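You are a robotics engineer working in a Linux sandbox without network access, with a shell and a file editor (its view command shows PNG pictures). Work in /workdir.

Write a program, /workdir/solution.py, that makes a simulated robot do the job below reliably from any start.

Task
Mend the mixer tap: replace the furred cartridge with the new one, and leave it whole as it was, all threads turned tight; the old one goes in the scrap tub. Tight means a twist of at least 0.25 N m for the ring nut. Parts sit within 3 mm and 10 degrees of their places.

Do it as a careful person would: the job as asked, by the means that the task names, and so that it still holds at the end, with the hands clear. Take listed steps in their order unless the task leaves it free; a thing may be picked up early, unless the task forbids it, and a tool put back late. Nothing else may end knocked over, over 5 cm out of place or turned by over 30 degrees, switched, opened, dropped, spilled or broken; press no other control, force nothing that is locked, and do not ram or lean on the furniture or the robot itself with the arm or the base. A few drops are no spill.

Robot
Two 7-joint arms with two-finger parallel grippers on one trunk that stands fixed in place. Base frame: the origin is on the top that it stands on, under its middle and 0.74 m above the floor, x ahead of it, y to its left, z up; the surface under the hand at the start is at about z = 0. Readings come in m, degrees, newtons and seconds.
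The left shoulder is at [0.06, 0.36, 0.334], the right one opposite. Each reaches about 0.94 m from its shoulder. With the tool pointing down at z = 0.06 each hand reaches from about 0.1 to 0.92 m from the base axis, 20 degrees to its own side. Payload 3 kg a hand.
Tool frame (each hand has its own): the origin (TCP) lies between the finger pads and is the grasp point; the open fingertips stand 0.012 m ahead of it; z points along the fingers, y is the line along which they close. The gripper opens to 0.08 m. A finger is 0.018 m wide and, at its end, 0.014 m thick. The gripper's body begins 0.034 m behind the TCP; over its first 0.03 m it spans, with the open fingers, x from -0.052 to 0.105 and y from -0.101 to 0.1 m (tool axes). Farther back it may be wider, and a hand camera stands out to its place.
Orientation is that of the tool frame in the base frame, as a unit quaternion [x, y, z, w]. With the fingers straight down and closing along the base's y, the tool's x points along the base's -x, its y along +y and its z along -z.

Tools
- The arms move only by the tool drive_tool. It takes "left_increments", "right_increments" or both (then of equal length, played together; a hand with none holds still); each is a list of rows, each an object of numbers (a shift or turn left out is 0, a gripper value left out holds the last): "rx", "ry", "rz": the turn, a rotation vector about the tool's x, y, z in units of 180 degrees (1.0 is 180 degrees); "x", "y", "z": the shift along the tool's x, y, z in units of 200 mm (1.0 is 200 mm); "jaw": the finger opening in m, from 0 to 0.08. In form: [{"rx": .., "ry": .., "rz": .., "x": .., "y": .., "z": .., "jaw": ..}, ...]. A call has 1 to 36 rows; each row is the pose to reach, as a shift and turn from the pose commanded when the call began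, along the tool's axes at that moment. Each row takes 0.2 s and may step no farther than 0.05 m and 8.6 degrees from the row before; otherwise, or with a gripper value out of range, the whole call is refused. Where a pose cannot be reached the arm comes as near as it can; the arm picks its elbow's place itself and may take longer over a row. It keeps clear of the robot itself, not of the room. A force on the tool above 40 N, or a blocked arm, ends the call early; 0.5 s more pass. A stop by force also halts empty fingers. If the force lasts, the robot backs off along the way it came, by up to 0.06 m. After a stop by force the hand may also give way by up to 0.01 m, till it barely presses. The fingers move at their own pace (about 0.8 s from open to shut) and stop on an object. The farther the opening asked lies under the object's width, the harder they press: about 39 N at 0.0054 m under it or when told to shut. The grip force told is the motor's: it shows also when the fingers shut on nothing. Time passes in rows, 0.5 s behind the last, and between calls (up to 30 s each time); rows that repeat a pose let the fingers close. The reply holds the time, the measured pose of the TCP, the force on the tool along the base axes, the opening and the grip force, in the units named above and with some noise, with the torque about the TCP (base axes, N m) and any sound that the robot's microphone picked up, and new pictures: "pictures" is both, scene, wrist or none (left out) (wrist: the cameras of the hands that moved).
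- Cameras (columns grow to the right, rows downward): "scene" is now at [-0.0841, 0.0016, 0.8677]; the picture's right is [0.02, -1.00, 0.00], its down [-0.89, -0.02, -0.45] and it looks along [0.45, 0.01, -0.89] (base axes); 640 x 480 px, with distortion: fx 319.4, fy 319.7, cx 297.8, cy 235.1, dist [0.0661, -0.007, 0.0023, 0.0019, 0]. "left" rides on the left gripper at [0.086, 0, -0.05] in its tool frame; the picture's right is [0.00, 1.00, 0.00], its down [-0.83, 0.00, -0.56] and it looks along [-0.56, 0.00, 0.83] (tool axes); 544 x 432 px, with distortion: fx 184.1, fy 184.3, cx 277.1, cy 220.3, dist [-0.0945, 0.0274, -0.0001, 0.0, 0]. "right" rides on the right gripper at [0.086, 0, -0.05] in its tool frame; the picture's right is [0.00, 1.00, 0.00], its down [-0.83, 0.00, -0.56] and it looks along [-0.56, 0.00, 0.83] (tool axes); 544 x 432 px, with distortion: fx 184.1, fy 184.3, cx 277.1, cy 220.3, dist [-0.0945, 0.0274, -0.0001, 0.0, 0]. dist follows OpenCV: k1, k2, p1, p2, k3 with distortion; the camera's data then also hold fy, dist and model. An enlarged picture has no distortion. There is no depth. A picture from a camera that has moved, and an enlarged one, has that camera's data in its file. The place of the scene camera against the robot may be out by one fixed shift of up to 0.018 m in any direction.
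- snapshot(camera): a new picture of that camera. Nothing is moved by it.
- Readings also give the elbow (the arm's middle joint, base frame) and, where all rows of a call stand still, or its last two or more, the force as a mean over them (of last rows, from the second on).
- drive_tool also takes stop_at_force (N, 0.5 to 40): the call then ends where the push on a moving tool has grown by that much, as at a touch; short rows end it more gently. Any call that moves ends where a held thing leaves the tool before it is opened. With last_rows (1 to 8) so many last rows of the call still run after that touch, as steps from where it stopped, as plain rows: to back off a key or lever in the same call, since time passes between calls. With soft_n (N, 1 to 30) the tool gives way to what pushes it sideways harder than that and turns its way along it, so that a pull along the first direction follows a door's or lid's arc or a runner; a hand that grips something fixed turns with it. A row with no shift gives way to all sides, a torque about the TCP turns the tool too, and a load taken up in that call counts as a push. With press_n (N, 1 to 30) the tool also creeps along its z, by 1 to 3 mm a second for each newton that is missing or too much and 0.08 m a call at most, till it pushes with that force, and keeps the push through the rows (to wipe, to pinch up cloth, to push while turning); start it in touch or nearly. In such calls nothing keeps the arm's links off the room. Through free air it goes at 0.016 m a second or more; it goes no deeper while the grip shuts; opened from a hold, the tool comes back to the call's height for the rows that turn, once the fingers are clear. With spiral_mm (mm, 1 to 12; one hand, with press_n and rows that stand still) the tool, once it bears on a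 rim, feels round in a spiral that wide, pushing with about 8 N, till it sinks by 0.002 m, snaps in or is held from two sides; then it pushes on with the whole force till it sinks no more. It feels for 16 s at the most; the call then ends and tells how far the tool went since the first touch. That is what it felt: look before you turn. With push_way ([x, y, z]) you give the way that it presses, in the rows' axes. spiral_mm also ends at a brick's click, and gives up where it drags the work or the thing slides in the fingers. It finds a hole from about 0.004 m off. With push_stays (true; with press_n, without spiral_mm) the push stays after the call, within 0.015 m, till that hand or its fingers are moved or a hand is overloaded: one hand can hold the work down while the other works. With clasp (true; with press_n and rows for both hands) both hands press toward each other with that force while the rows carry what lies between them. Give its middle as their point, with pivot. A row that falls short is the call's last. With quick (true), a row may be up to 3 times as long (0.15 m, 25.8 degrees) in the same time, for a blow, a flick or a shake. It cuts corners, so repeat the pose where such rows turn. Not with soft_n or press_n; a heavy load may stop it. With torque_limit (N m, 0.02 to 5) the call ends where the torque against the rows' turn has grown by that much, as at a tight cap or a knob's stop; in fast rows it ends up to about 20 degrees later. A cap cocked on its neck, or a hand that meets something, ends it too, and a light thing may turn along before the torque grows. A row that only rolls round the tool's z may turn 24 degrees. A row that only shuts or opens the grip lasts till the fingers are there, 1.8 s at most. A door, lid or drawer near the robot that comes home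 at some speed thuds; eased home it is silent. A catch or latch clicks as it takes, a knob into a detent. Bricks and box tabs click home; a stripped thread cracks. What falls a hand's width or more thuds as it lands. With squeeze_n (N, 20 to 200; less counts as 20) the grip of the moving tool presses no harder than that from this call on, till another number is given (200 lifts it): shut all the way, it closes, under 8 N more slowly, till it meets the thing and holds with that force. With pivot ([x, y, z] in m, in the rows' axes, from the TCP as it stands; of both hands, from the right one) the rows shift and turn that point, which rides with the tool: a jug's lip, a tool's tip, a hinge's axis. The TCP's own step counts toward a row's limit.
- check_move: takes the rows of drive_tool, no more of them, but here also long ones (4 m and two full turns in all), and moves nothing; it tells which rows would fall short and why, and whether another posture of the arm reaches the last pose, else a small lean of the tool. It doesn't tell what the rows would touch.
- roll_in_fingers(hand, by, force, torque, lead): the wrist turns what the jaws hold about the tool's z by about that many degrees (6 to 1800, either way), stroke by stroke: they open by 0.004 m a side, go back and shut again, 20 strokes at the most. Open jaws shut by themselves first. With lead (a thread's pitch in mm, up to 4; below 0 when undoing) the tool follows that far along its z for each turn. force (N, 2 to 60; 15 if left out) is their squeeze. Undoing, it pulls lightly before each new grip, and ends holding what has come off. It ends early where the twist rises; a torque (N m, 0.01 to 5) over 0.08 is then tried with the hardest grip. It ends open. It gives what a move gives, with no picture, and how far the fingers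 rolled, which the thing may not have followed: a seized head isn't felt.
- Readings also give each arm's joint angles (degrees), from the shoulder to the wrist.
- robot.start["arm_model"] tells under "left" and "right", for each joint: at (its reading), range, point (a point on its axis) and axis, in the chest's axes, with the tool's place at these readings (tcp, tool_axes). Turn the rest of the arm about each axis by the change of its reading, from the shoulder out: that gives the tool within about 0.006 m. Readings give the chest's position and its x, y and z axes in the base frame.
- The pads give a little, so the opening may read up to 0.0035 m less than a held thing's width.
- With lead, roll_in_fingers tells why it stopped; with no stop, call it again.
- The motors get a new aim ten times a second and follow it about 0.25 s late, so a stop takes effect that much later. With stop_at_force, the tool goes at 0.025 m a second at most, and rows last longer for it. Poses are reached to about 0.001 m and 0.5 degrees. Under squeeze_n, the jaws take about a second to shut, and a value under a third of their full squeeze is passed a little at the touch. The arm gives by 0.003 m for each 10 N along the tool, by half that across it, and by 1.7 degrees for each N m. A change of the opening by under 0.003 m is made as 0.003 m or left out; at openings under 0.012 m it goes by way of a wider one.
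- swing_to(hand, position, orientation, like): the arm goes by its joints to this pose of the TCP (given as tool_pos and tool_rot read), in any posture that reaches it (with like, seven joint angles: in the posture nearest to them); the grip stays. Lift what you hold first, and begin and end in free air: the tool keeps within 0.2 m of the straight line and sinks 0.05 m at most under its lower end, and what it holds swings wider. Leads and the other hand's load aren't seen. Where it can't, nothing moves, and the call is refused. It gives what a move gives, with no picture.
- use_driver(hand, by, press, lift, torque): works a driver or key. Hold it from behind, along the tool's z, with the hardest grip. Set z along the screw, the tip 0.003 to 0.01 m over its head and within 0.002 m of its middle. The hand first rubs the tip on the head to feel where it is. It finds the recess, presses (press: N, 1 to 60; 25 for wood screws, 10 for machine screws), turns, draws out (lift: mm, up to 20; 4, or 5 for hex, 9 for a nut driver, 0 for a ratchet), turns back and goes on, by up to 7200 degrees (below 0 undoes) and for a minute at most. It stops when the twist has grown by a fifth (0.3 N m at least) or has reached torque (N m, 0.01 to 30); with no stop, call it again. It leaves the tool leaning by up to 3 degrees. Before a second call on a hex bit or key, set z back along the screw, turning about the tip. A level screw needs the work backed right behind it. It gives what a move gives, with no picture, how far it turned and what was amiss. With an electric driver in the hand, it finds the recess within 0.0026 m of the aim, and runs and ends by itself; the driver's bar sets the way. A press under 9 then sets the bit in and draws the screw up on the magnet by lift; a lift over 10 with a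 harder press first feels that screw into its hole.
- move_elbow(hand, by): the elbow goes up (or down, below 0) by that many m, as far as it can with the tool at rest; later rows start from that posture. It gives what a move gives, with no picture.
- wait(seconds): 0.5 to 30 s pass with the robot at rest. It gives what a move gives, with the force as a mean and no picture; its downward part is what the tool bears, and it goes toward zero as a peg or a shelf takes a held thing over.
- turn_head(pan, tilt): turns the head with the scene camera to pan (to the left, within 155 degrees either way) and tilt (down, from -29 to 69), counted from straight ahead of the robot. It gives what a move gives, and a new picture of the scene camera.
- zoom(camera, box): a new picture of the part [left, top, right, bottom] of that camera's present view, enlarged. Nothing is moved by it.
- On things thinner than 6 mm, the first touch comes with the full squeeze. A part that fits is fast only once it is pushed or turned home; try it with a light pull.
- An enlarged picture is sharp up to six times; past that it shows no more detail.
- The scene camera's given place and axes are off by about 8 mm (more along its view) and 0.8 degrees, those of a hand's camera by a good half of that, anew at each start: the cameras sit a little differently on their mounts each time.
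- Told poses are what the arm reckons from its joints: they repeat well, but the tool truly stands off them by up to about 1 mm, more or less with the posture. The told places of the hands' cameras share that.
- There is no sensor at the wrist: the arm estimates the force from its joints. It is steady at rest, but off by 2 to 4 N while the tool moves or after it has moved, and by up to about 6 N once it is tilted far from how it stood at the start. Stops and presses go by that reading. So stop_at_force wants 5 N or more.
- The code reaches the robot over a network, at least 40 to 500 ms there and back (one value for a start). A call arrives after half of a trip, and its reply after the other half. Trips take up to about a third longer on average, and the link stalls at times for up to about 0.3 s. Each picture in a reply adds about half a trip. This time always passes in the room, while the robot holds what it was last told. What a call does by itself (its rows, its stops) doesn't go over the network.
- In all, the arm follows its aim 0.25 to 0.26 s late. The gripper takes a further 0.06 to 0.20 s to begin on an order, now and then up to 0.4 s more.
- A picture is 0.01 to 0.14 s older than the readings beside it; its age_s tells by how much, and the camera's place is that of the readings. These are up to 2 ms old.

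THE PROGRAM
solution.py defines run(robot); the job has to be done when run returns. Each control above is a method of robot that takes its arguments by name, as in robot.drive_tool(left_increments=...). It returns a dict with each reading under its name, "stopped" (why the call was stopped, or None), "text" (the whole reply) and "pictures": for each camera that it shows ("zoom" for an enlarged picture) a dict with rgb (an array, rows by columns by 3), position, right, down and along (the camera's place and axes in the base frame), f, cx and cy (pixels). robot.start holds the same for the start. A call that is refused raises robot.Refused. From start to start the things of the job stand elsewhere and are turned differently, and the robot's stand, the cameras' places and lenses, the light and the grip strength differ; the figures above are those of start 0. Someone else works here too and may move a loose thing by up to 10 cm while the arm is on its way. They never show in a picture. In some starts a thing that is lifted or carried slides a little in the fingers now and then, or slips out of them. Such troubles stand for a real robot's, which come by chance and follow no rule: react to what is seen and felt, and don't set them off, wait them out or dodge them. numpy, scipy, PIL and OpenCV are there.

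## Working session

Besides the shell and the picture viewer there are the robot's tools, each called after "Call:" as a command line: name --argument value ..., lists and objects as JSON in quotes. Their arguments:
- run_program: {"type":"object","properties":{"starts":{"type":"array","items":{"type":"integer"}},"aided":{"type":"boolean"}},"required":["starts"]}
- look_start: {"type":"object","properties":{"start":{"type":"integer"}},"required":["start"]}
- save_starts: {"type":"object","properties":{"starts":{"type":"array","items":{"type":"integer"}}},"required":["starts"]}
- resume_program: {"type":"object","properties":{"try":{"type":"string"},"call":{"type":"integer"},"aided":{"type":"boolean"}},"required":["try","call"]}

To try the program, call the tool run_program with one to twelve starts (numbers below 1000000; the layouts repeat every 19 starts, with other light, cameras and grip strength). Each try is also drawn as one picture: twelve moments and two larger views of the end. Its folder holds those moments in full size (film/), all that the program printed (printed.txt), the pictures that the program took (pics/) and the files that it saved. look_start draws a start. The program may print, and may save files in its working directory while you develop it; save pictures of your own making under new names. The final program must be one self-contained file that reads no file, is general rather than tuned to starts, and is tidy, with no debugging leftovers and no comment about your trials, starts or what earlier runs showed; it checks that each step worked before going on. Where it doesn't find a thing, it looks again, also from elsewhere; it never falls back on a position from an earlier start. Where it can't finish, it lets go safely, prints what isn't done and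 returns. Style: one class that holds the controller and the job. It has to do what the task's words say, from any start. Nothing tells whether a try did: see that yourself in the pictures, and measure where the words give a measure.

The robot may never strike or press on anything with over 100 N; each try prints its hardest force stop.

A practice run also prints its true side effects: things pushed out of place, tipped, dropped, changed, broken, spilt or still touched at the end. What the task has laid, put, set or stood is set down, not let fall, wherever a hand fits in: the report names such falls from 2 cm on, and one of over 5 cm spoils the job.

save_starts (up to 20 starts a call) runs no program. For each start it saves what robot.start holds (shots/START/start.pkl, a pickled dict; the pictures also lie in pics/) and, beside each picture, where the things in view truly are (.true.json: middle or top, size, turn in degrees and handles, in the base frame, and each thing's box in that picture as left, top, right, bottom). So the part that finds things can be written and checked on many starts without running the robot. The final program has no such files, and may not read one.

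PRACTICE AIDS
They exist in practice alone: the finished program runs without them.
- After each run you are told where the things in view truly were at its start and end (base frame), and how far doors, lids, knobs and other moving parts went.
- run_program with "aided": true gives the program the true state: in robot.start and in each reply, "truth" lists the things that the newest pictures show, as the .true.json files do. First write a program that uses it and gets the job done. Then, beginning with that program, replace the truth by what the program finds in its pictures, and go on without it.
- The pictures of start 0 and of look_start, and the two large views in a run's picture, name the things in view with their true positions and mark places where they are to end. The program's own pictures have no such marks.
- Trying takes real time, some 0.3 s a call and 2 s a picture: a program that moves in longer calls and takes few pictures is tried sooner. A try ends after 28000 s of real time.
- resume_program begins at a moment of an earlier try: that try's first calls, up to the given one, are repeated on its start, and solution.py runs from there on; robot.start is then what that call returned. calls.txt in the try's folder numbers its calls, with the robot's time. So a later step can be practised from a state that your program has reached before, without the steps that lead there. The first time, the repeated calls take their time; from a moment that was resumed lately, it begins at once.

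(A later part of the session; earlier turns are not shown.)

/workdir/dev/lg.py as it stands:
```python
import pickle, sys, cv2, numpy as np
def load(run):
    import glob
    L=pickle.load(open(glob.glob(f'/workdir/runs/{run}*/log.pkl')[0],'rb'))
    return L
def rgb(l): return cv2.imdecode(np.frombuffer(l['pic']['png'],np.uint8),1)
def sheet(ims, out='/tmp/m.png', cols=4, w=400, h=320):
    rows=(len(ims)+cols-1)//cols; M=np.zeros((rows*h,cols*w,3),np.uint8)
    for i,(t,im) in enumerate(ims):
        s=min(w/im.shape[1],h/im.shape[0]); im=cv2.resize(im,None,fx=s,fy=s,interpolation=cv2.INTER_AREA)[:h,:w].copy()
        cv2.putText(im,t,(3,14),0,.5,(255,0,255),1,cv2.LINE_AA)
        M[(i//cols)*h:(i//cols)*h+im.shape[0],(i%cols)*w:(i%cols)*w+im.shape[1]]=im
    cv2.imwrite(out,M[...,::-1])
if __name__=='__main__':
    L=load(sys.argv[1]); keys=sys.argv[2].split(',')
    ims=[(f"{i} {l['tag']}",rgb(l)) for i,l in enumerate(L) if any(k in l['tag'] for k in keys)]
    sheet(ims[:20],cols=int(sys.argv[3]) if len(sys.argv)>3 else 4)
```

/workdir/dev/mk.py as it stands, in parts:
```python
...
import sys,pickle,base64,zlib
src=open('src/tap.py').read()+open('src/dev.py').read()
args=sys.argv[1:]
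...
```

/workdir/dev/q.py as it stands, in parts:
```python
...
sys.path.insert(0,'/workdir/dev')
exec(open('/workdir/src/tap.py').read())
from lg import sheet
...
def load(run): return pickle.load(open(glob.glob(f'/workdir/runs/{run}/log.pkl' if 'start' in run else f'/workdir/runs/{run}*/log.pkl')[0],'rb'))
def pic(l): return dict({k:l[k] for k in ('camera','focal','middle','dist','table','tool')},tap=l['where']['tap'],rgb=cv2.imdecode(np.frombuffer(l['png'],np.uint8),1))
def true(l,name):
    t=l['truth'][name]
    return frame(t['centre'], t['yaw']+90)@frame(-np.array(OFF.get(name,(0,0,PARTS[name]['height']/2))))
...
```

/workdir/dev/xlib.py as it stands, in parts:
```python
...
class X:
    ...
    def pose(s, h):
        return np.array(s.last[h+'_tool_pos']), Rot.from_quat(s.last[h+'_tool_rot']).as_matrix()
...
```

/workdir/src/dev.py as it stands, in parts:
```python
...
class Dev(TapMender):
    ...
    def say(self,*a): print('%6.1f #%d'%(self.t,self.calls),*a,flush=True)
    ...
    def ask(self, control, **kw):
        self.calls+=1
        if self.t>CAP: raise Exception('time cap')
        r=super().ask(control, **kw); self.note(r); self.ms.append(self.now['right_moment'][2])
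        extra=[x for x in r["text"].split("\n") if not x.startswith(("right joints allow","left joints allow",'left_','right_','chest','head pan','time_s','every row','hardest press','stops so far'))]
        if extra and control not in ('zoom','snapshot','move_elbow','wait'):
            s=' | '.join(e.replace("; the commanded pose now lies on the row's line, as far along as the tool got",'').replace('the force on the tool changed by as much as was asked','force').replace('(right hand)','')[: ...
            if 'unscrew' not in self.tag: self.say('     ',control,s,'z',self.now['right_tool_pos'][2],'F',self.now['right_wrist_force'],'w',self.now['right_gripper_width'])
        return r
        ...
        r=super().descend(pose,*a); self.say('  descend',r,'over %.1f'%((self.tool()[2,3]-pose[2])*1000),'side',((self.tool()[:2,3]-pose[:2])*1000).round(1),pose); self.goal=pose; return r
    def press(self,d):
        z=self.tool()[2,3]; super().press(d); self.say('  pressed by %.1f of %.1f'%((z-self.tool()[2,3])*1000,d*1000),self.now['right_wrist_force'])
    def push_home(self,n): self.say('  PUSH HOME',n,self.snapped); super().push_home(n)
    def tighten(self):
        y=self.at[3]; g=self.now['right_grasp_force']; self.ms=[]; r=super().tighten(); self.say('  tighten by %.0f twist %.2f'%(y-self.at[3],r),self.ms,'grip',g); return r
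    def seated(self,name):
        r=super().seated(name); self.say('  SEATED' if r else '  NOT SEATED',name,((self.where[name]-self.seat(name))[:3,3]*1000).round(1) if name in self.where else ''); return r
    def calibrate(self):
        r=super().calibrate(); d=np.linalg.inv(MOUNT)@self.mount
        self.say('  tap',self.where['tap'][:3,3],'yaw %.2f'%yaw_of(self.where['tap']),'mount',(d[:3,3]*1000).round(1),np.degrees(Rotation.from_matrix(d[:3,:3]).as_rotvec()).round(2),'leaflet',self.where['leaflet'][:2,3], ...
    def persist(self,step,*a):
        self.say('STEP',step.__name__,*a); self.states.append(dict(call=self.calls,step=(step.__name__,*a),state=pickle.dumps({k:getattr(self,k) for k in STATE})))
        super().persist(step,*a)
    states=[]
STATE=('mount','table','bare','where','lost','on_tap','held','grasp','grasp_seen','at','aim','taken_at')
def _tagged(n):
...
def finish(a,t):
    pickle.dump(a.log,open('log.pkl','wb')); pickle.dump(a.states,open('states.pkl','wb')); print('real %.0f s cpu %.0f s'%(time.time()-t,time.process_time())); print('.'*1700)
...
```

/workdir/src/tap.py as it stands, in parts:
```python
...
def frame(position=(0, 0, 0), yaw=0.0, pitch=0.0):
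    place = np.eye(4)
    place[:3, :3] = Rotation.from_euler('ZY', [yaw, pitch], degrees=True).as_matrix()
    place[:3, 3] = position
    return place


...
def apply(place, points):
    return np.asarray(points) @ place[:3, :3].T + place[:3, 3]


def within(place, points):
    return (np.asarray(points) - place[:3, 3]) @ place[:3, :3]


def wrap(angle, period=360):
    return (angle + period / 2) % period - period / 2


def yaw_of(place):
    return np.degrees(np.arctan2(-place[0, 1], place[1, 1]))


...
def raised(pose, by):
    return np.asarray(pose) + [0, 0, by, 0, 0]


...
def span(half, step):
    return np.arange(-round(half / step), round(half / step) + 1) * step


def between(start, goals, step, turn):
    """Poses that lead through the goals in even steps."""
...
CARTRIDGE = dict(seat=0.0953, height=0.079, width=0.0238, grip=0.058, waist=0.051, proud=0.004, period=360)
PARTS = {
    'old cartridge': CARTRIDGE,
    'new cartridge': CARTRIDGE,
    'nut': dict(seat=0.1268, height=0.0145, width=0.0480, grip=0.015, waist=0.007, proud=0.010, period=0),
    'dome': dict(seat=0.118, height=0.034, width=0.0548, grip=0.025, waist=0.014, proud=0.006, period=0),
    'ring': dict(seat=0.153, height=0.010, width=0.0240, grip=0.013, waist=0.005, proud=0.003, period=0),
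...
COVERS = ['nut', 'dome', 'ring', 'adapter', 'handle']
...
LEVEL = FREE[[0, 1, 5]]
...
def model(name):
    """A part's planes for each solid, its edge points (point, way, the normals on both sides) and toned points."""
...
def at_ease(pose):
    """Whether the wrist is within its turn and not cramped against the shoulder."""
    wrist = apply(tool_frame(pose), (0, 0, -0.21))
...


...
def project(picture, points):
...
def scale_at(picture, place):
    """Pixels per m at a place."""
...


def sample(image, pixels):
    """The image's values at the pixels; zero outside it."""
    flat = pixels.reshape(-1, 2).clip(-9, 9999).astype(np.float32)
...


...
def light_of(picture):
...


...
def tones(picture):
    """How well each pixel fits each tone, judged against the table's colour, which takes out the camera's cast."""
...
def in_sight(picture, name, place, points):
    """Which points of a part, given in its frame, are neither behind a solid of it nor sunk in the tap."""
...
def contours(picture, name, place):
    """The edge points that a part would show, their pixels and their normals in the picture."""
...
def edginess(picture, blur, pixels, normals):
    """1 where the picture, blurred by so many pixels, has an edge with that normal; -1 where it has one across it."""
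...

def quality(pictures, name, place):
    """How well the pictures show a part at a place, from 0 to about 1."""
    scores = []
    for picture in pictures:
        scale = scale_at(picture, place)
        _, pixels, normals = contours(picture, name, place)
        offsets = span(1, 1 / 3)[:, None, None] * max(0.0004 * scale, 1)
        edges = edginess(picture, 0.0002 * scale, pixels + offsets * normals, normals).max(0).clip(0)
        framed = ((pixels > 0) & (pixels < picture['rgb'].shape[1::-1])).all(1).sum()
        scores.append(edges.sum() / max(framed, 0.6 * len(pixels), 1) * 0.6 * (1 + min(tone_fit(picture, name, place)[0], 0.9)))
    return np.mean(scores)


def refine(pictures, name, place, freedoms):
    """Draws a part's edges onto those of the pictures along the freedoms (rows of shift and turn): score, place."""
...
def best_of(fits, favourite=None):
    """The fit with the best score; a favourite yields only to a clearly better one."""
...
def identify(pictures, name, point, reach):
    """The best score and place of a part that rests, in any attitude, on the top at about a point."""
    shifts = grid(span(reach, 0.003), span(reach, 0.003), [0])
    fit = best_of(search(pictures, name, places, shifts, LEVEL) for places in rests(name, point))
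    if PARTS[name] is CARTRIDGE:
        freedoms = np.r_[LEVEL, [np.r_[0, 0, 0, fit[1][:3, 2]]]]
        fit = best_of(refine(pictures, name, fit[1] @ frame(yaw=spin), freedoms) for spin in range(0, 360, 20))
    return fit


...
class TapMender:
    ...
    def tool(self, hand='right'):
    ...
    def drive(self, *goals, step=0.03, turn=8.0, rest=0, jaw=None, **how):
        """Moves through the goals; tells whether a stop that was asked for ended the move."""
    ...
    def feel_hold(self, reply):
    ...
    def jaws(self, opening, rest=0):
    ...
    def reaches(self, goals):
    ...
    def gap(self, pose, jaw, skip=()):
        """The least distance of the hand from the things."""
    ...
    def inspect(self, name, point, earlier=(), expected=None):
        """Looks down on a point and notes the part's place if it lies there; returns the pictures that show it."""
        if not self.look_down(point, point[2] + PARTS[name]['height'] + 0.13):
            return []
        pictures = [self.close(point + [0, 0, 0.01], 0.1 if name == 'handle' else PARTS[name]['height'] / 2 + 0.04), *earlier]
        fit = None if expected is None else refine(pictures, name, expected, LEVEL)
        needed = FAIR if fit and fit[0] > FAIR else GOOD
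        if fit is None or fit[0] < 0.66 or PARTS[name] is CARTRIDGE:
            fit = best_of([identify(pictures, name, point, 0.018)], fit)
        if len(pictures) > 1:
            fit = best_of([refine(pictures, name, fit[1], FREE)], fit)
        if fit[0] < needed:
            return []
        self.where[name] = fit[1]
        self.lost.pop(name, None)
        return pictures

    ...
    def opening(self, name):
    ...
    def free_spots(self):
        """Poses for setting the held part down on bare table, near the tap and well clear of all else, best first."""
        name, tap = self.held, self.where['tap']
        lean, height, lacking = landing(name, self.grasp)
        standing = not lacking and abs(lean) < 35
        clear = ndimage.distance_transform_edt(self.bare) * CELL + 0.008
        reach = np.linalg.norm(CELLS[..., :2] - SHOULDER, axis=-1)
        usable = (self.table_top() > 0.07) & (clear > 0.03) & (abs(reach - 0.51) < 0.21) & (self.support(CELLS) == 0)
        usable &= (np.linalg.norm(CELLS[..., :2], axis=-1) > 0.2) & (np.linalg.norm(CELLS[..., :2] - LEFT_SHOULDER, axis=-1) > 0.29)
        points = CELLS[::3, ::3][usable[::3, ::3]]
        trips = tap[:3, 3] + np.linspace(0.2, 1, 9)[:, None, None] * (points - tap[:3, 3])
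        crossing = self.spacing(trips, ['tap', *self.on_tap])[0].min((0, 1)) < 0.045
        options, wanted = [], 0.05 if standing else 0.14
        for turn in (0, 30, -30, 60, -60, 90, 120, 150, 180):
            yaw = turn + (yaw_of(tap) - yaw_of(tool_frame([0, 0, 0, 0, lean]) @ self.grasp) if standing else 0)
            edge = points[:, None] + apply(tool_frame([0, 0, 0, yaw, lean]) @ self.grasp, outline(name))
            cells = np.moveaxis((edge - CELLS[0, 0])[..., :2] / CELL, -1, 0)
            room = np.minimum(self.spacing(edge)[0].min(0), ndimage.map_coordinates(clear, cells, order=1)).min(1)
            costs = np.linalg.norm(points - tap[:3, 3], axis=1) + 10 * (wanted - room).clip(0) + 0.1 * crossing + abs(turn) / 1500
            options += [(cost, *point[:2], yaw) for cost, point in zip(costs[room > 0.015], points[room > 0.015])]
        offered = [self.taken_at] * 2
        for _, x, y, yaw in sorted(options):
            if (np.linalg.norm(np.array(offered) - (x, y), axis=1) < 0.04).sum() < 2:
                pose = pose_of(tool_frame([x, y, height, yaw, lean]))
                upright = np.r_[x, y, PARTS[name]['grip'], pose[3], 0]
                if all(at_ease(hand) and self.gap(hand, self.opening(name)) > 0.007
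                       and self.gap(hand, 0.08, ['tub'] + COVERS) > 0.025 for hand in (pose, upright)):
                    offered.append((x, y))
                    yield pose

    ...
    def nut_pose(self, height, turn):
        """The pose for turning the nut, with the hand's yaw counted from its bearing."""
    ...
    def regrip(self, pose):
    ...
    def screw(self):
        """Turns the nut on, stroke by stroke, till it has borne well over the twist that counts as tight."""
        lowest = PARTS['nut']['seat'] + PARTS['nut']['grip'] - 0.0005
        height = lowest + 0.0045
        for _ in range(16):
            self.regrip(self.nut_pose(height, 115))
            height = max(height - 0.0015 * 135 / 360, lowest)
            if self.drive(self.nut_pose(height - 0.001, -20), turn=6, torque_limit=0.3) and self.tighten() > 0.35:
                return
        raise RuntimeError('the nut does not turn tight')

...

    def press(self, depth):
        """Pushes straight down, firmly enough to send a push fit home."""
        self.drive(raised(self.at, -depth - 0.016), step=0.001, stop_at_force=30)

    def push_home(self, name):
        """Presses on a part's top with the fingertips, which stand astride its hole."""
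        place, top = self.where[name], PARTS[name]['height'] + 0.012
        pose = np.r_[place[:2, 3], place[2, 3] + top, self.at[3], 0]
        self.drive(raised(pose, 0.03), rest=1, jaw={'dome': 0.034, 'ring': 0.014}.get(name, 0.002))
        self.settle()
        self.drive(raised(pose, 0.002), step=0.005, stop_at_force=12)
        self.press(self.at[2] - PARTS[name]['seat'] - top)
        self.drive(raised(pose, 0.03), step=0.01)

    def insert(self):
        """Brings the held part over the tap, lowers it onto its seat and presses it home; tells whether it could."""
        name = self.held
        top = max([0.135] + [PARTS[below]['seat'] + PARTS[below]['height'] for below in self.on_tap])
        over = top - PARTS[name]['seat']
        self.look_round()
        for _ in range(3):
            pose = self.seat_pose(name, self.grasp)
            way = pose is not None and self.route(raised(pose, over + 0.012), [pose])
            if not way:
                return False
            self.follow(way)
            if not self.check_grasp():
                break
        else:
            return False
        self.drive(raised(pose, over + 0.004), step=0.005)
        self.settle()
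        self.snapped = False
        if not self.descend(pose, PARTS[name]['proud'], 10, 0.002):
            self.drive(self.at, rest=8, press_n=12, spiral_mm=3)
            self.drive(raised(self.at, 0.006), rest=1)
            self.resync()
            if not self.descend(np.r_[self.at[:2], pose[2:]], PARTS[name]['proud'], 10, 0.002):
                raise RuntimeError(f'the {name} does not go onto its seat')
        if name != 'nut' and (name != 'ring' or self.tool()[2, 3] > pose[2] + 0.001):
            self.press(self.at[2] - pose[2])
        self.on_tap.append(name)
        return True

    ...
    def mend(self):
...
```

```bash
cd /workdir && cat > dev/n3.py <<'E'
import sys; sys.path.insert(0,'/workdir/dev')
from q import *
ims=[]
for run in sorted(glob.glob('/workdir/runs/03[23]*')):
    try: L=pickle.load(open(run+'/log.pkl','rb'))
    except: continue
    prev=None
    for l in L:
        if l['tag'] in('pick/inspect','pick/look') and 'new cartridge' in l['truth'] and 'old cartridge' not in l['on_tap'] and 'new cartridge' not in l['on_tap'] and l['truth']['new cartridge']['tilt']<3 and 'new cartridge' in l['where']:
            p=pic(l); T=true(l,'new cartridge')
            if np.linalg.norm(T[:2,3]-p['camera'][:2,3])>.13: continue
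            t=tones(p); t['dark']=t['dark']*(1-t['blue'])
            out=[]
            P=refine([p],'new cartridge',T,LEVEL)[1]
            for s in (0,90,180,270):
                out.append('%.2f'%quality([p],'new cartridge',P@frame(yaw=s)))
            pts=model('new cartridge')[2][3][1]; v=in_sight(p,'new cartridge',P,pts)
            c=sample(light_of(p)-p['table'],project(p,apply(P,pts[v])))
            print(run[-10:],l['call'],l['tag'],*out, np.median(c,0).round(2) if v.any() else '')
            if l['tag']=='pick/inspect' and any(k in run for k in('start15','start4','start17','start12')): ims.append((run[-10:]+' %d'%l['call'],p['rgb']))
sheet(ims,cols=3,w=500,h=400)
E
python dev/n3.py
```

```text
32_start16 248 pick/inspect 0.84 0.69 0.70 0.71 [-1.53 -1.55 -1.46]
32_start16 255 pick/look 0.74 0.62 0.59 0.68 [-1.03 -1.07 -1.1 ]
32_start16 286 pick/inspect 0.78 0.69 0.68 0.69 [-0.69 -0.71 -0.68]
32_start16 291 pick/look 0.71 0.61 0.71 0.65 [-0.8  -0.77 -0.62]
032_start2 258 pick/inspect 0.73 0.65 0.65 0.65 [-0.93 -0.91 -0.8 ]
032_start2 263 pick/look 0.78 0.66 0.75 0.65 [-1.   -1.   -0.87]
032_start4 302 pick/inspect 0.78 0.70 0.70 0.78 [-0.67 -0.65 -0.61]
032_start4 308 pick/look 0.71 0.62 0.64 0.65 [-0.51 -0.48 -0.34]
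032_start4 344 pick/inspect 0.79 0.71 0.70 0.71 [-0.81 -0.82 -0.8 ]
032_start4 350 pick/look 0.68 0.57 0.60 0.61 [-0.8  -0.79 -0.72]
032_start6 256 pick/inspect 0.75 0.68 0.66 0.68 [-0.92 -0.95 -0.88]
032_start6 260 pick/look 0.76 0.64 0.75 0.65 [-0.97 -0.96 -0.69]
033_start0 258 pick/inspect 0.77 0.68 0.69 0.69 [-0.75 -0.73 -0.65]
033_start0 262 pick/look 0.71 0.63 0.72 0.62 [-0.85 -0.8  -0.67]
033_start1 242 pick/inspect 0.79 0.68 0.69 0.69 [-1.19 -1.2  -0.97]
033_start1 246 pick/look 0.75 0.63 0.71 0.59 [-1.07 -1.08 -0.99]
33_start11 264 pick/inspect 0.78 0.69 0.70 0.69 [-0.9  -0.89 -0.69]
33_start11 268 pick/look 0.74 0.65 0.75 0.65 [-0.93 -0.84 -0.56]
33_start12 258 pick/inspect 0.77 0.70 0.70 0.73 [-0.77 -0.72 -0.64]
33_start12 262 pick/look 0.71 0.60 0.63 0.64 [-0.84 -0.83 -0.68]
33_start13 263 pick/inspect 0.81 0.70 0.69 0.69 [-0.93 -0.93 -0.9 ]
33_start13 267 pick/look 0.75 0.62 0.71 0.61 [-1.1  -1.08 -0.93]
33_start14 268 pick/inspect 0.79 0.70 0.71 0.70 [-0.87 -0.88 -0.85]
33_start14 274 pick/look 0.73 0.59 0.69 0.62 [-1.02 -0.99 -0.85]
33_start15 256 pick/inspect 0.82 0.69 0.80 0.71 [-1.08 -1.07 -1.04]
33_start15 263 pick/look 0.80 0.78 0.76 0.75 [-1.24 -1.24 -1.12]
33_start17 256 pick/inspect 0.77 0.74 0.71 0.70 [-0.68 -0.67 -0.63]
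33_start17 280 pick/look 0.60 0.54 0.53 0.56 [-0.53 -0.53 -0.51]
33_start17 310 pick/inspect 0.77 0.70 0.70 0.70 [-0.64 -0.63 -0.58]
33_start17 314 pick/look 0.65 0.54 0.64 0.58 [-0.88 -0.83 -0.66]
33_start18 251 pick/inspect 0.76 0.69 0.68 0.70 [-0.55 -0.54 -0.49]
33_start18 255 pick/look 0.70 0.71 0.60 0.60 [-0.8  -0.76 -0.55]
033_start3 249 pick/inspect 0.75 0.69 0.68 0.69 [-0.58 -0.54 -0.48]
033_start3 254 pick/look 0.68 0.70 0.58 0.59 [-0.59 -0.56 -0.4 ]
033_start3 298 pick/inspect 0.79 0.72 0.71 0.71 [-1.   -0.98 -0.73]
033_start3 302 pick/look 0.72 0.64 0.72 0.59 [-0.94 -0.82 -0.64]
033_start5 252 pick/inspect 0.76 0.68 0.68 0.67 [-1.13 -1.15 -0.92]
033_start5 258 pick/look 0.75 0.61 0.71 0.61 [-1.09 -1.09 -0.98]
033_start6 247 pick/inspect 0.72 0.66 0.65 0.65 [-0.84 -0.82 -0.7 ]
033_start6 251 pick/look 0.76 0.65 0.75 0.64 [-0.99 -0.9  -0.68]
```

View /tmp/m.png

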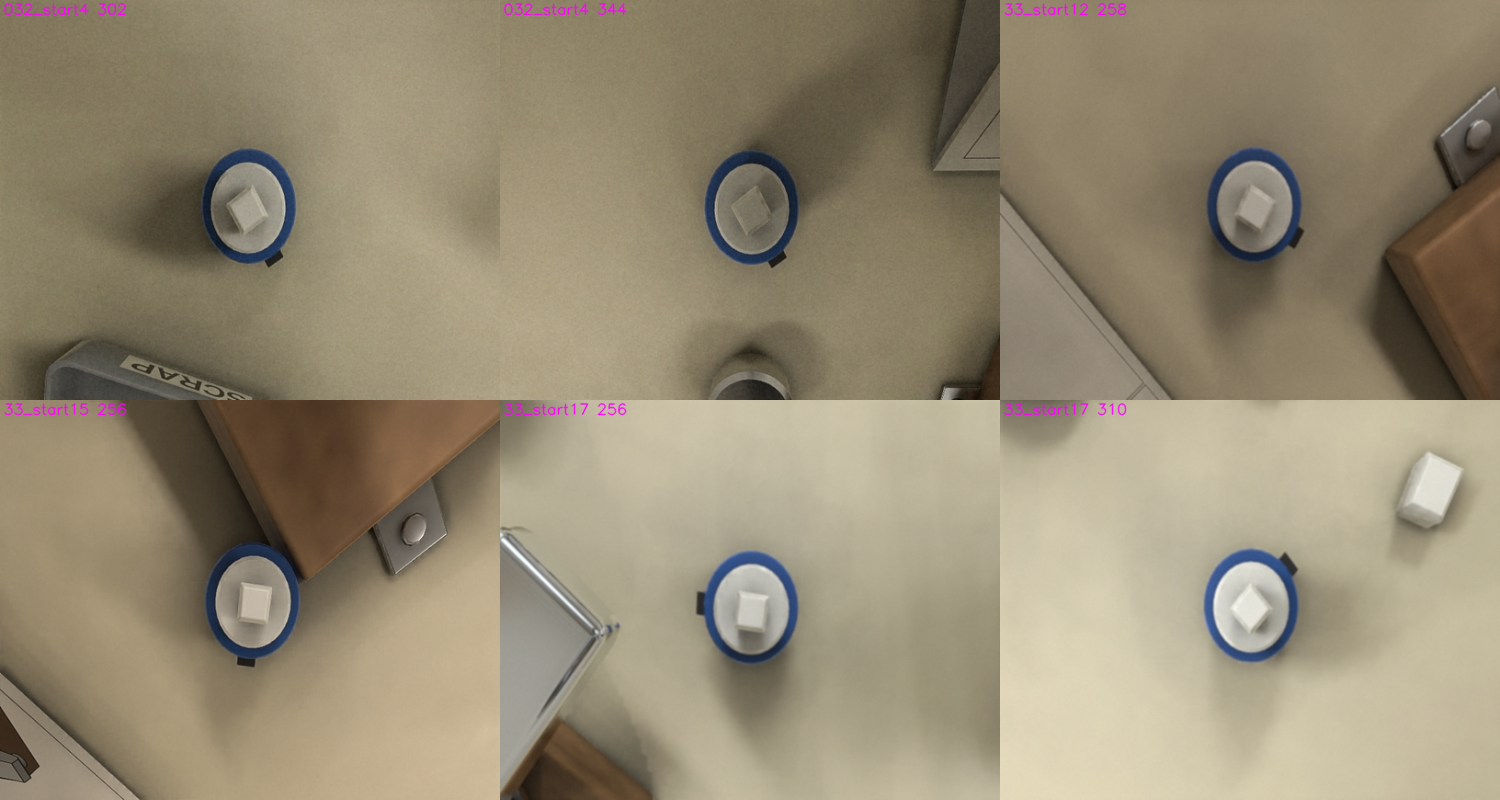

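```bash
cd /workdir && python - <<'E'
import re
s=open('src/tap.py').read()
s=s.replace('''def quality(pictures, name, place):
    """How well the pictures show a part at a place, from 0 to about 1."""
    scores = []
    for picture in pictures:
        scale = scale_at(picture, place)
        _, pixels, normals = contours(picture, name, place)
        offsets = span(1, 1 / 3)[:, None, None] * max(0.0004 * scale, 1)
        edges = edginess(picture, 0.0002 * scale, pixels + offsets * normals, normals).max(0).clip(0)
        framed''','''def edge_fit(picture, name, place):
    """The edge points that a part would show, their pixels, and how well the picture has an edge at each."""
    scale = scale_at(picture, place)
    points, pixels, normals = contours(picture, name, place)
    offsets = span(1, 1 / 3)[:, None, None] * max(0.0004 * scale, 1)
    return points, pixels, edginess(picture, 0.0002 * scale, pixels + offsets * normals, normals).max(0).clip(0)


def lug_fit(picture, name, place):
    points, _, edges = edge_fit(picture, name, place)
    on_lug = within(place, points)[:, 0] < -0.0178
    return edges[on_lug].sum() / (on_lug.sum() + 3)


def quality(pictures, name, place):
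    """How well the pictures show a part at a place, from 0 to about 1."""
    scores = []
    for picture in pictures:
        _, pixels, edges = edge_fit(picture, name, place)
        framed''')
s=s.replace('''        fit = best_of(refine(pictures, name, fit[1] @ frame(yaw=spin), freedoms) for spin in range(0, 360, 20))
''','''        fits = [refine(pictures, name, fit[1] @ frame(yaw=spin), freedoms) for spin in range(0, 360, 15)]
        fit = max(fits, key=lambda fit: fit[0] + 0.3 * lug_fit(pictures[0], name, fit[1]))
''')
s=s.replace('''        if fit is None or fit[0] < 0.66 or PARTS[name] is CARTRIDGE:
            fit = best_of([identify(pictures, name, point, 0.018)], fit)
''','''        if fit is None or fit[0] < 0.66 or PARTS[name] is CARTRIDGE:
            fit = best_of([identify(pictures, name, point, 0.018)], None if PARTS[name] is CARTRIDGE else fit)
''')
open('src/tap.py','w').write(s)
E
cat > dev/n3.py <<'E'
import sys; sys.path.insert(0,'/workdir/dev')
from q import *
for run in sorted(glob.glob('/workdir/runs/03[23]*')):
    try: L=pickle.load(open(run+'/log.pkl','rb'))
    except: continue
    for l in L:
        if l['tag'] in('pick/inspect',) and 'new cartridge' in l['truth'] and 'old cartridge' not in l['on_tap'] and 'new cartridge' not in l['on_tap'] and l['truth']['new cartridge']['tilt']<3 and 'new cartridge' in l['where']:
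            p=pic(l); T=true(l,'new cartridge')
            if np.linalg.norm(T[:2,3]-p['camera'][:2,3])>.13: continue
            sc,P=identify([p],'new cartridge',T[:3,3]*[1,1,0]+[.004,-.003,0],.018)
            print(run[-10:],l['call'],'%.2f yawerr %.0f'%(sc,wrap(yaw_of(P)-yaw_of(T))),*['%.2f/%.2f'%(quality([p],'new cartridge',P@frame(yaw=s)),lug_fit(p,'new cartridge',P@frame(yaw=s))) for s in (0,90,180,270)])
E
python dev/n3.py
python - <<'E'
import pickle
L=pickle.load(open('/workdir/runs/033_start1/log.pkl','rb'))
print([l['truth']['leaflet'] for l in L if l['call']==391], [l['where']['leaflet'] for l in L if l['call']==391])
E
```

```text
32_start16 248 0.84 yawerr 0 0.84/0.59 0.70/0.05 0.71/0.05 0.72/0.03
32_start16 286 0.78 yawerr -1 0.78/0.58 0.69/0.06 0.69/0.05 0.69/0.12
032_start2 258 0.73 yawerr -1 0.73/0.62 0.64/0.06 0.64/0.06 0.64/0.12
032_start4 302 0.79 yawerr 0 0.79/0.58 0.70/0.09 0.70/0.08 0.77/0.21
032_start4 344 0.79 yawerr -1 0.79/0.61 0.70/0.11 0.70/0.17 0.70/0.07
032_start6 256 0.75 yawerr -0 0.75/0.60 0.67/0.12 0.65/0.06 0.67/0.11
033_start0 258 0.76 yawerr -0 0.76/0.63 0.67/0.08 0.68/0.09 0.68/0.10
033_start1 242 0.80 yawerr 0 0.80/0.59 0.68/0.07 0.68/0.04 0.69/0.07
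33_start11 264 0.78 yawerr -1 0.78/0.63 0.69/0.07 0.69/0.14 0.69/0.05
33_start12 258 0.79 yawerr 0 0.79/0.60 0.69/0.05 0.69/0.08 0.72/0.19
33_start13 263 0.81 yawerr 0 0.81/0.59 0.70/0.12 0.69/0.08 0.69/0.06
33_start14 268 0.79 yawerr 1 0.79/0.60 0.69/0.13 0.70/0.09 0.70/0.03
33_start15 256 0.82 yawerr -0 0.82/0.60 0.68/0.07 0.80/0.04 0.71/0.18
33_start17 256 0.78 yawerr -0 0.78/0.61 0.74/0.15 0.70/0.08 0.70/0.05
33_start17 310 0.77 yawerr -0 0.77/0.59 0.69/0.03 0.70/0.16 0.70/0.23
33_start18 251 0.76 yawerr -1 0.76/0.60 0.68/0.02 0.68/0.04 0.70/0.14
033_start3 249 0.76 yawerr -0 0.76/0.60 0.68/0.08 0.67/0.16 0.69/0.15
033_start3 298 0.80 yawerr 0 0.80/0.64 0.72/0.22 0.71/0.12 0.70/0.05
033_start5 252 0.76 yawerr 0 0.76/0.61 0.67/0.13 0.67/0.06 0.66/0.02
033_start6 247 0.72 yawerr -0 0.72/0.60 0.65/0.05 0.64/0.05 0.65/0.03
[{'name': 'leaflet', 'centre': [0.569, -0.036, 0.133], 'size': [0.42, 0.193, 0.265], 'yaw': -96.0, 'tilt': 0, 'foot_top_z': [0.0, 0.265]}] [array([[ 0.99357186,  0.11320321,  0.        ,  0.57209868],
       [-0.11320321,  0.99357186,  0.        , -0.03700254],
       [ 0.        ,  0.        ,  1.        ,  0.        ],
       [ 0.        ,  0.        ,  0.        ,  1.        ]])]
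```

```bash
cd /workdir && cat > src/x5.py <<'E'
def run(robot):
    a=Dev(robot); t=time.time()
    from PIL import Image
    def show(tag):
        r=a.ask('snapshot',camera='scene'); Image.fromarray(r['pictures']['scene']['rgb']).save(tag+'.png')
        print(tag,a.truth.get('leaflet'),a.now['right_tool_pos'],a.now['right_wrist_force'],a.now['right_joint angles'],a.now['right_elbow'])
    a.ask('turn_head',pan=-35,tilt=52)
    show('a')
    r=a.ask('zoom',camera='scene',box=[200,100,440,280]); Image.fromarray(r['pictures']['zoom']['rgb']).save('za.png')
    for i in range(4):
        a.drive(raised(a.at,-.012),step=.005); show('b%d'%i)
    r=a.ask('zoom',camera='scene',box=[200,100,440,280]); Image.fromarray(r['pictures']['zoom']['rgb']).save('zb.png')
E
python dev/mk.py src/x5.py
```

```text
(no output)
```

Call:
resume_program --try "033_start1" --call 384 --aided true

```text
start 1: the program ran to its end; ended at 714 s after 12 calls; force stops 0; side effects: none; picture: runs/034_start1/film.png
truly, at the start (base frame, m): new cartridge middle [0.273, -0.073, 0.04], turned 28.0 degrees; dome cover middle [0.355, 0.05, 0.135], turned -90.0 degrees; mixer handle middle [0.318, 0.05, 0.174], turned -90.0 degrees; scrap tub top [0.308, -0.241, 0.004], turned 26.0 degrees; leaflet middle [0.567, -0.037, 0.133], turned -96.0 degrees
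truly, at the end (base frame, m): new cartridge middle [0.354, 0.05, 0.135], turned -91.0 degrees; hot stop ring middle [0.445, -0.365, 0.005], turned -90.0 degrees; stem adapter middle [0.369, -0.364, 0.008], turned -90.0 degrees; ring nut middle [0.355, 0.05, 0.134], turned -133.0 degrees; dome cover middle [0.535, -0.38, 0.017], turned -90.0 degrees; mixer handle middle [0.332, 0.25, 0.018], turned -90.0 degrees; furred cartridge middle [0.327, -0.234, 0.044], turned -65.0 degrees; scrap tub top [0.308, -0.241, 0.004], turned 26.0 degrees; scrap tub middle [0.308, -0.241, 0.02], turned 26.0 degrees; leaflet middle [0.567, -0.037, 0.133], turned -96.0 degrees
a {'name': 'leaflet', 'centre': [0.567, -0.037, 0.133], 'size': [0.42, 0.193, 0.265], 'yaw': -96.0, 'tilt': 0, 'foot_top_z': [0.0, 0.265]} [0.5339, -0.3802, 0.0739] [0.0, 0.9, -0.6] [-138.7, -23.6, 141.2, 139.9, 36.1, 25.7, -28.7] [0.233, -0.276, 0.5979]
b0 {'name': 'leaflet', 'centre': [0.567, -0.037, 0.133], 'size': [0.42, 0.193, 0.265], 'yaw': -96.0, 'tilt': 0, 'foot_top_z': [0.0, 0.265]} [0.5344, -0.3799, 0.0622] [-0.4, 0.0, 0.6] [-136.0, -27.1, 139.4, 138.7, 42.8, 26.3, -33.3] [0.2409, -0.2598, 0.5868]
b1 {'name': 'leaflet', 'centre': [0.567, -0.037, 0.133], 'size': [0.42, 0.193, 0.265], 'yaw': -96.0, 'tilt': 0, 'foot_top_z': [0.0, 0.265]} [0.5342, -0.3805, 0.0499] [1.0, 0.5, -0.9] [-134.4, -30.5, 138.6, 137.6, 48.7, 26.9, -37.5] [0.2481, -0.2461, 0.5751]
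b2 {'name': 'leaflet', 'centre': [0.567, -0.037, 0.133], 'size': [0.42, 0.193, 0.265], 'yaw': -96.0, 'tilt': 0, 'foot_top_z': [0.0, 0.265]} [0.5343, -0.3798, 0.0376] [0.3, -0.5, 0.8] [-134.4, -33.1, 139.2, 136.5, 52.8, 27.0, -40.1] [0.2561, -0.237, 0.5649]
b3 {'name': 'leaflet', 'centre': [0.567, -0.037, 0.133], 'size': [0.42, 0.193, 0.265], 'yaw': -96.0, 'tilt': 0, 'foot_top_z': [0.0, 0.265]} [0.5338, -0.3799, 0.0256] [-0.5, 0.0, -0.8] [-135.9, -34.8, 141.2, 135.6, 55.1, 26.2, -41.8] [0.2639, -0.235, 0.5571]
```

```bash
cd /workdir/runs/034_start1 && ls && python -c "
from PIL import Image
ims=[Image.open(f).convert('RGB').resize((640,480)) for f in ('a.png','b3.png','za.png','zb.png')]
m=Image.new('RGB',(1280,960))
for i,im in enumerate(ims): m.paste(im,(640*(i%2),480*(i//2)))
m.save('/tmp/m.png')"
```

```text
a.png
b0.png
b1.png
b2.png
b3.png
calls.txt
film
film.png
pics
printed.txt
solution.py
za.png
zb.png
```

View /tmp/m.png

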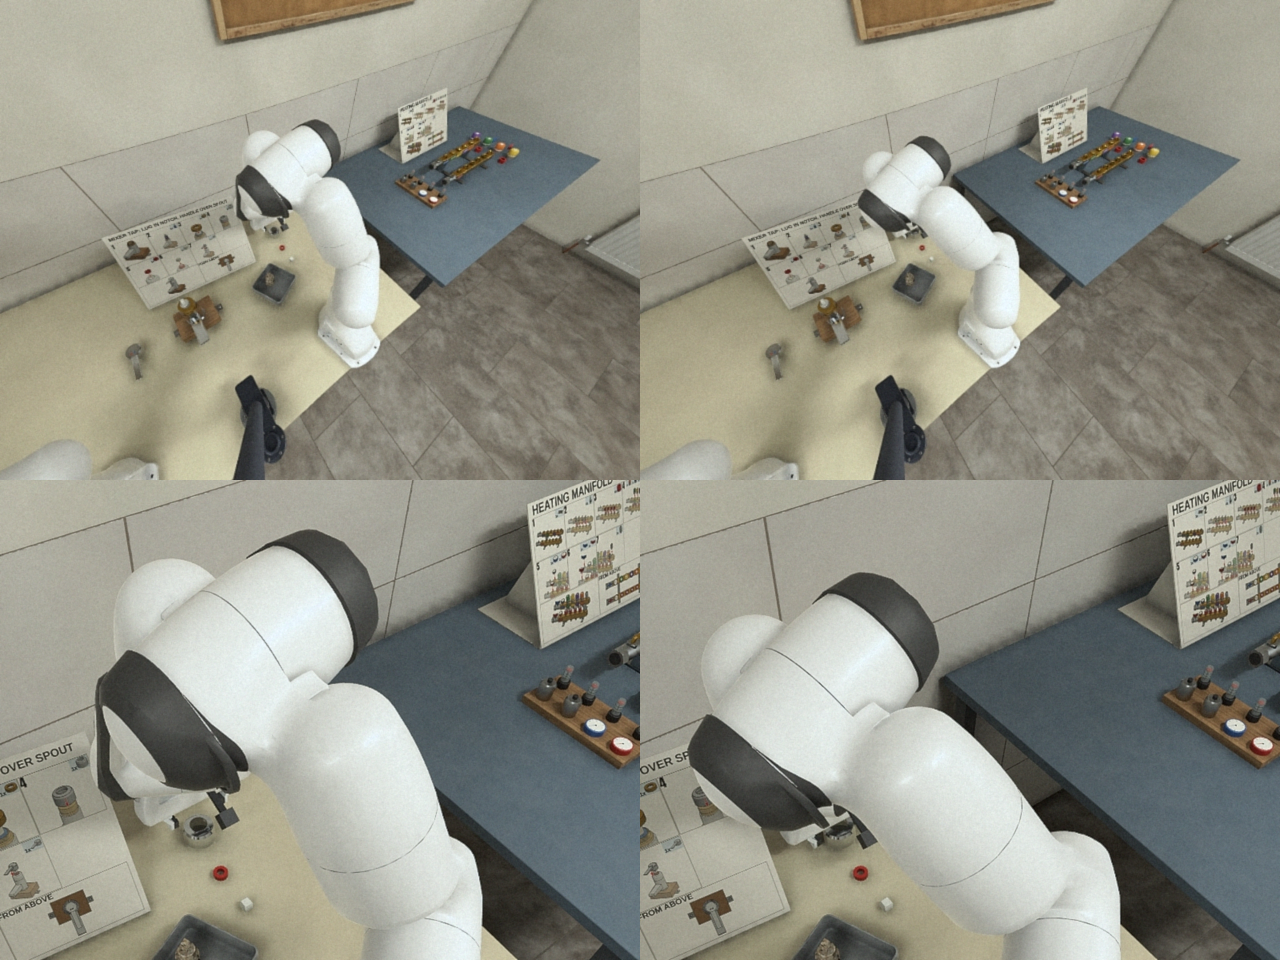

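```bash
cd /workdir && python - <<'E'
s=open('src/tap.py').read()
def rep(a,b):
    global s
    assert s.count(a)==1,(s.count(a),a)
    s=s.replace(a,b)
rep('''    def press(self, depth):
        """Pushes straight down, firmly enough to send a push fit home."""
        self.drive(raised(self.at, -depth - 0.016), step=0.001, stop_at_force=30)
''','''    def press(self, height):
        """Pushes straight down, firmly enough to send a push fit home at that height of the tool, and eases off."""
        if not self.drive(raised(self.at, height - self.at[2] - 0.021), step=0.001, stop_at_force=30):
            self.drive(raised(self.at, self.tool()[2, 3] - self.at[2]), step=0.005)
''')
rep("self.press(self.at[2] - PARTS[name]['seat'] - top)","self.press(PARTS[name]['seat'] + top)")
rep("self.press(self.at[2] - pose[2])","self.press(pose[2])")
rep('''        """Turns the nut on, stroke by stroke, till it has borne well over the twist that counts as tight."""
        lowest = PARTS['nut']['seat'] + PARTS['nut']['grip'] - 0.0005
        height = lowest + 0.0045
        for _ in range(16):
            self.regrip(self.nut_pose(height, 115))
            height = max(height - 0.0015 * 135 / 360, lowest)
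            if self.drive(self.nut_pose(height - 0.001, -20), turn=6, torque_limit=0.3) and self.tighten() > 0.35:
                return
''','''        """Turns the nut on till it has borne well over the twist that counts as tight in two strokes running."""
        lowest = PARTS['nut']['seat'] + PARTS['nut']['grip'] - 0.0005
        height, was_tight = lowest + 0.0045, False
        for _ in range(22):
            self.regrip(self.nut_pose(height, 115))
            height = max(height - 0.0015 * 135 / 360, lowest)
            tight = self.drive(self.nut_pose(height - 0.001, -20), turn=6, torque_limit=0.3) and self.tighten() > 0.33
            if tight and was_tight:
                return
            was_tight = tight
''')
rep('''                if all(at_ease(hand) and self.gap(hand, self.opening(name)) > 0.007
                       and self.gap(hand, 0.08, ['tub'] + COVERS) > 0.025 for hand in (pose, upright)):
''','''                margins = [(self.opening(name), [], 0.007), (0.08, ['tub'] + COVERS, 0.025), (0.08, ['tub', 'tap', *PARTS], 0.06)]
                if all(at_ease(hand) and self.gap(hand, jaw, skip) > least for hand in (pose, upright) for jaw, skip, least in margins):
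''')
open('src/tap.py','w').write(s)
s=open('src/dev.py').read()
rep('''    def press(self,d):
        z=self.tool()[2,3]; super().press(d); self.say('  pressed by %.1f of %.1f'%((z-self.tool()[2,3])*1000,d*1000),self.now['right_wrist_force'])''','''    def press(self,h):
        z=self.tool()[2,3]; super().press(h); self.say('  pressed by %.1f of %.1f'%((z-self.tool()[2,3])*1000,(z-h)*1000),self.now['right_wrist_force'])''')
rep('''        extra=[x''','''        j=self.now['right_joint angles']; fl=abs(j[0])>100 or abs(j[2])>100
        if fl!=self.flipped: self.flipped=fl; self.say('  POSTURE',fl,control,j,self.tag)
        for k in ('leaflet','tub'):
            t=self.truth.get(k)
            if t and r.get('truth'):
                c=(tuple(t['centre']),t['yaw'])
                if self.fixed.setdefault(k,c)!=c: self.say('  SHIFTED',k,self.fixed[k],c); self.fixed[k]=c
        extra=[x''')
rep("    states=[]\n","    states=[]; flipped=False; fixed={}\n")
open('src/dev.py','w').write(s)
E
cat > src/drop.py <<'E'
CAP=3200
class Dropper(Dev):
    plan=None
    def follow(self,way,jaw=None):
        if self.plan is None:
            self.rng=np.random.default_rng(int(abs(self.robot.start['right_tool_pos'][0])*1e4)+SEED)
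            allp=[(n,'set_down') for n in ['old cartridge']+COVERS]+[(n,'insert') for n in ['new cartridge']+COVERS]
            self.plan=[allp[i] for i in self.rng.choice(len(allp),4,replace=False)]; print('PLAN',self.plan)
        key=next(((self.held,t) for t in self.tag if (self.held,t) in self.plan),None)
        if key:
            self.plan.remove(key)
            k=int(len(way)*self.rng.uniform(.1,.8))
            self.drive(*way[:k+1])
            p=self.at.copy(); lean=self.rng.choice([0,12,-12,20]); q=raised(p,.012)+[0,0,0,0,lean]
            if lean and self.gap(q,.08)>.01 and self.reaches([q]): self.drive(q)
            nxt=between(self.at,way[k+1:],.03,8)[:3] or [self.at]
            held=self.held; self.held=None; self.drive(*nxt,jaw=.08); self.jaws(0,1); self.held=held
            self.say('  DROPPED',key,self.at)
            self.feel_hold({'text':''})
        super().follow(way,jaw)
SEED=0
def run(robot):
    a=Dropper(robot); t=time.time()
    try: a.mend()
    except Exception: print(traceback.format_exc())
    finally: finish(a,t)
E
python dev/mk.py src/drop.py && python -c "import ast;ast.parse(open('solution.py').read())"
```

```text
(no output)
```

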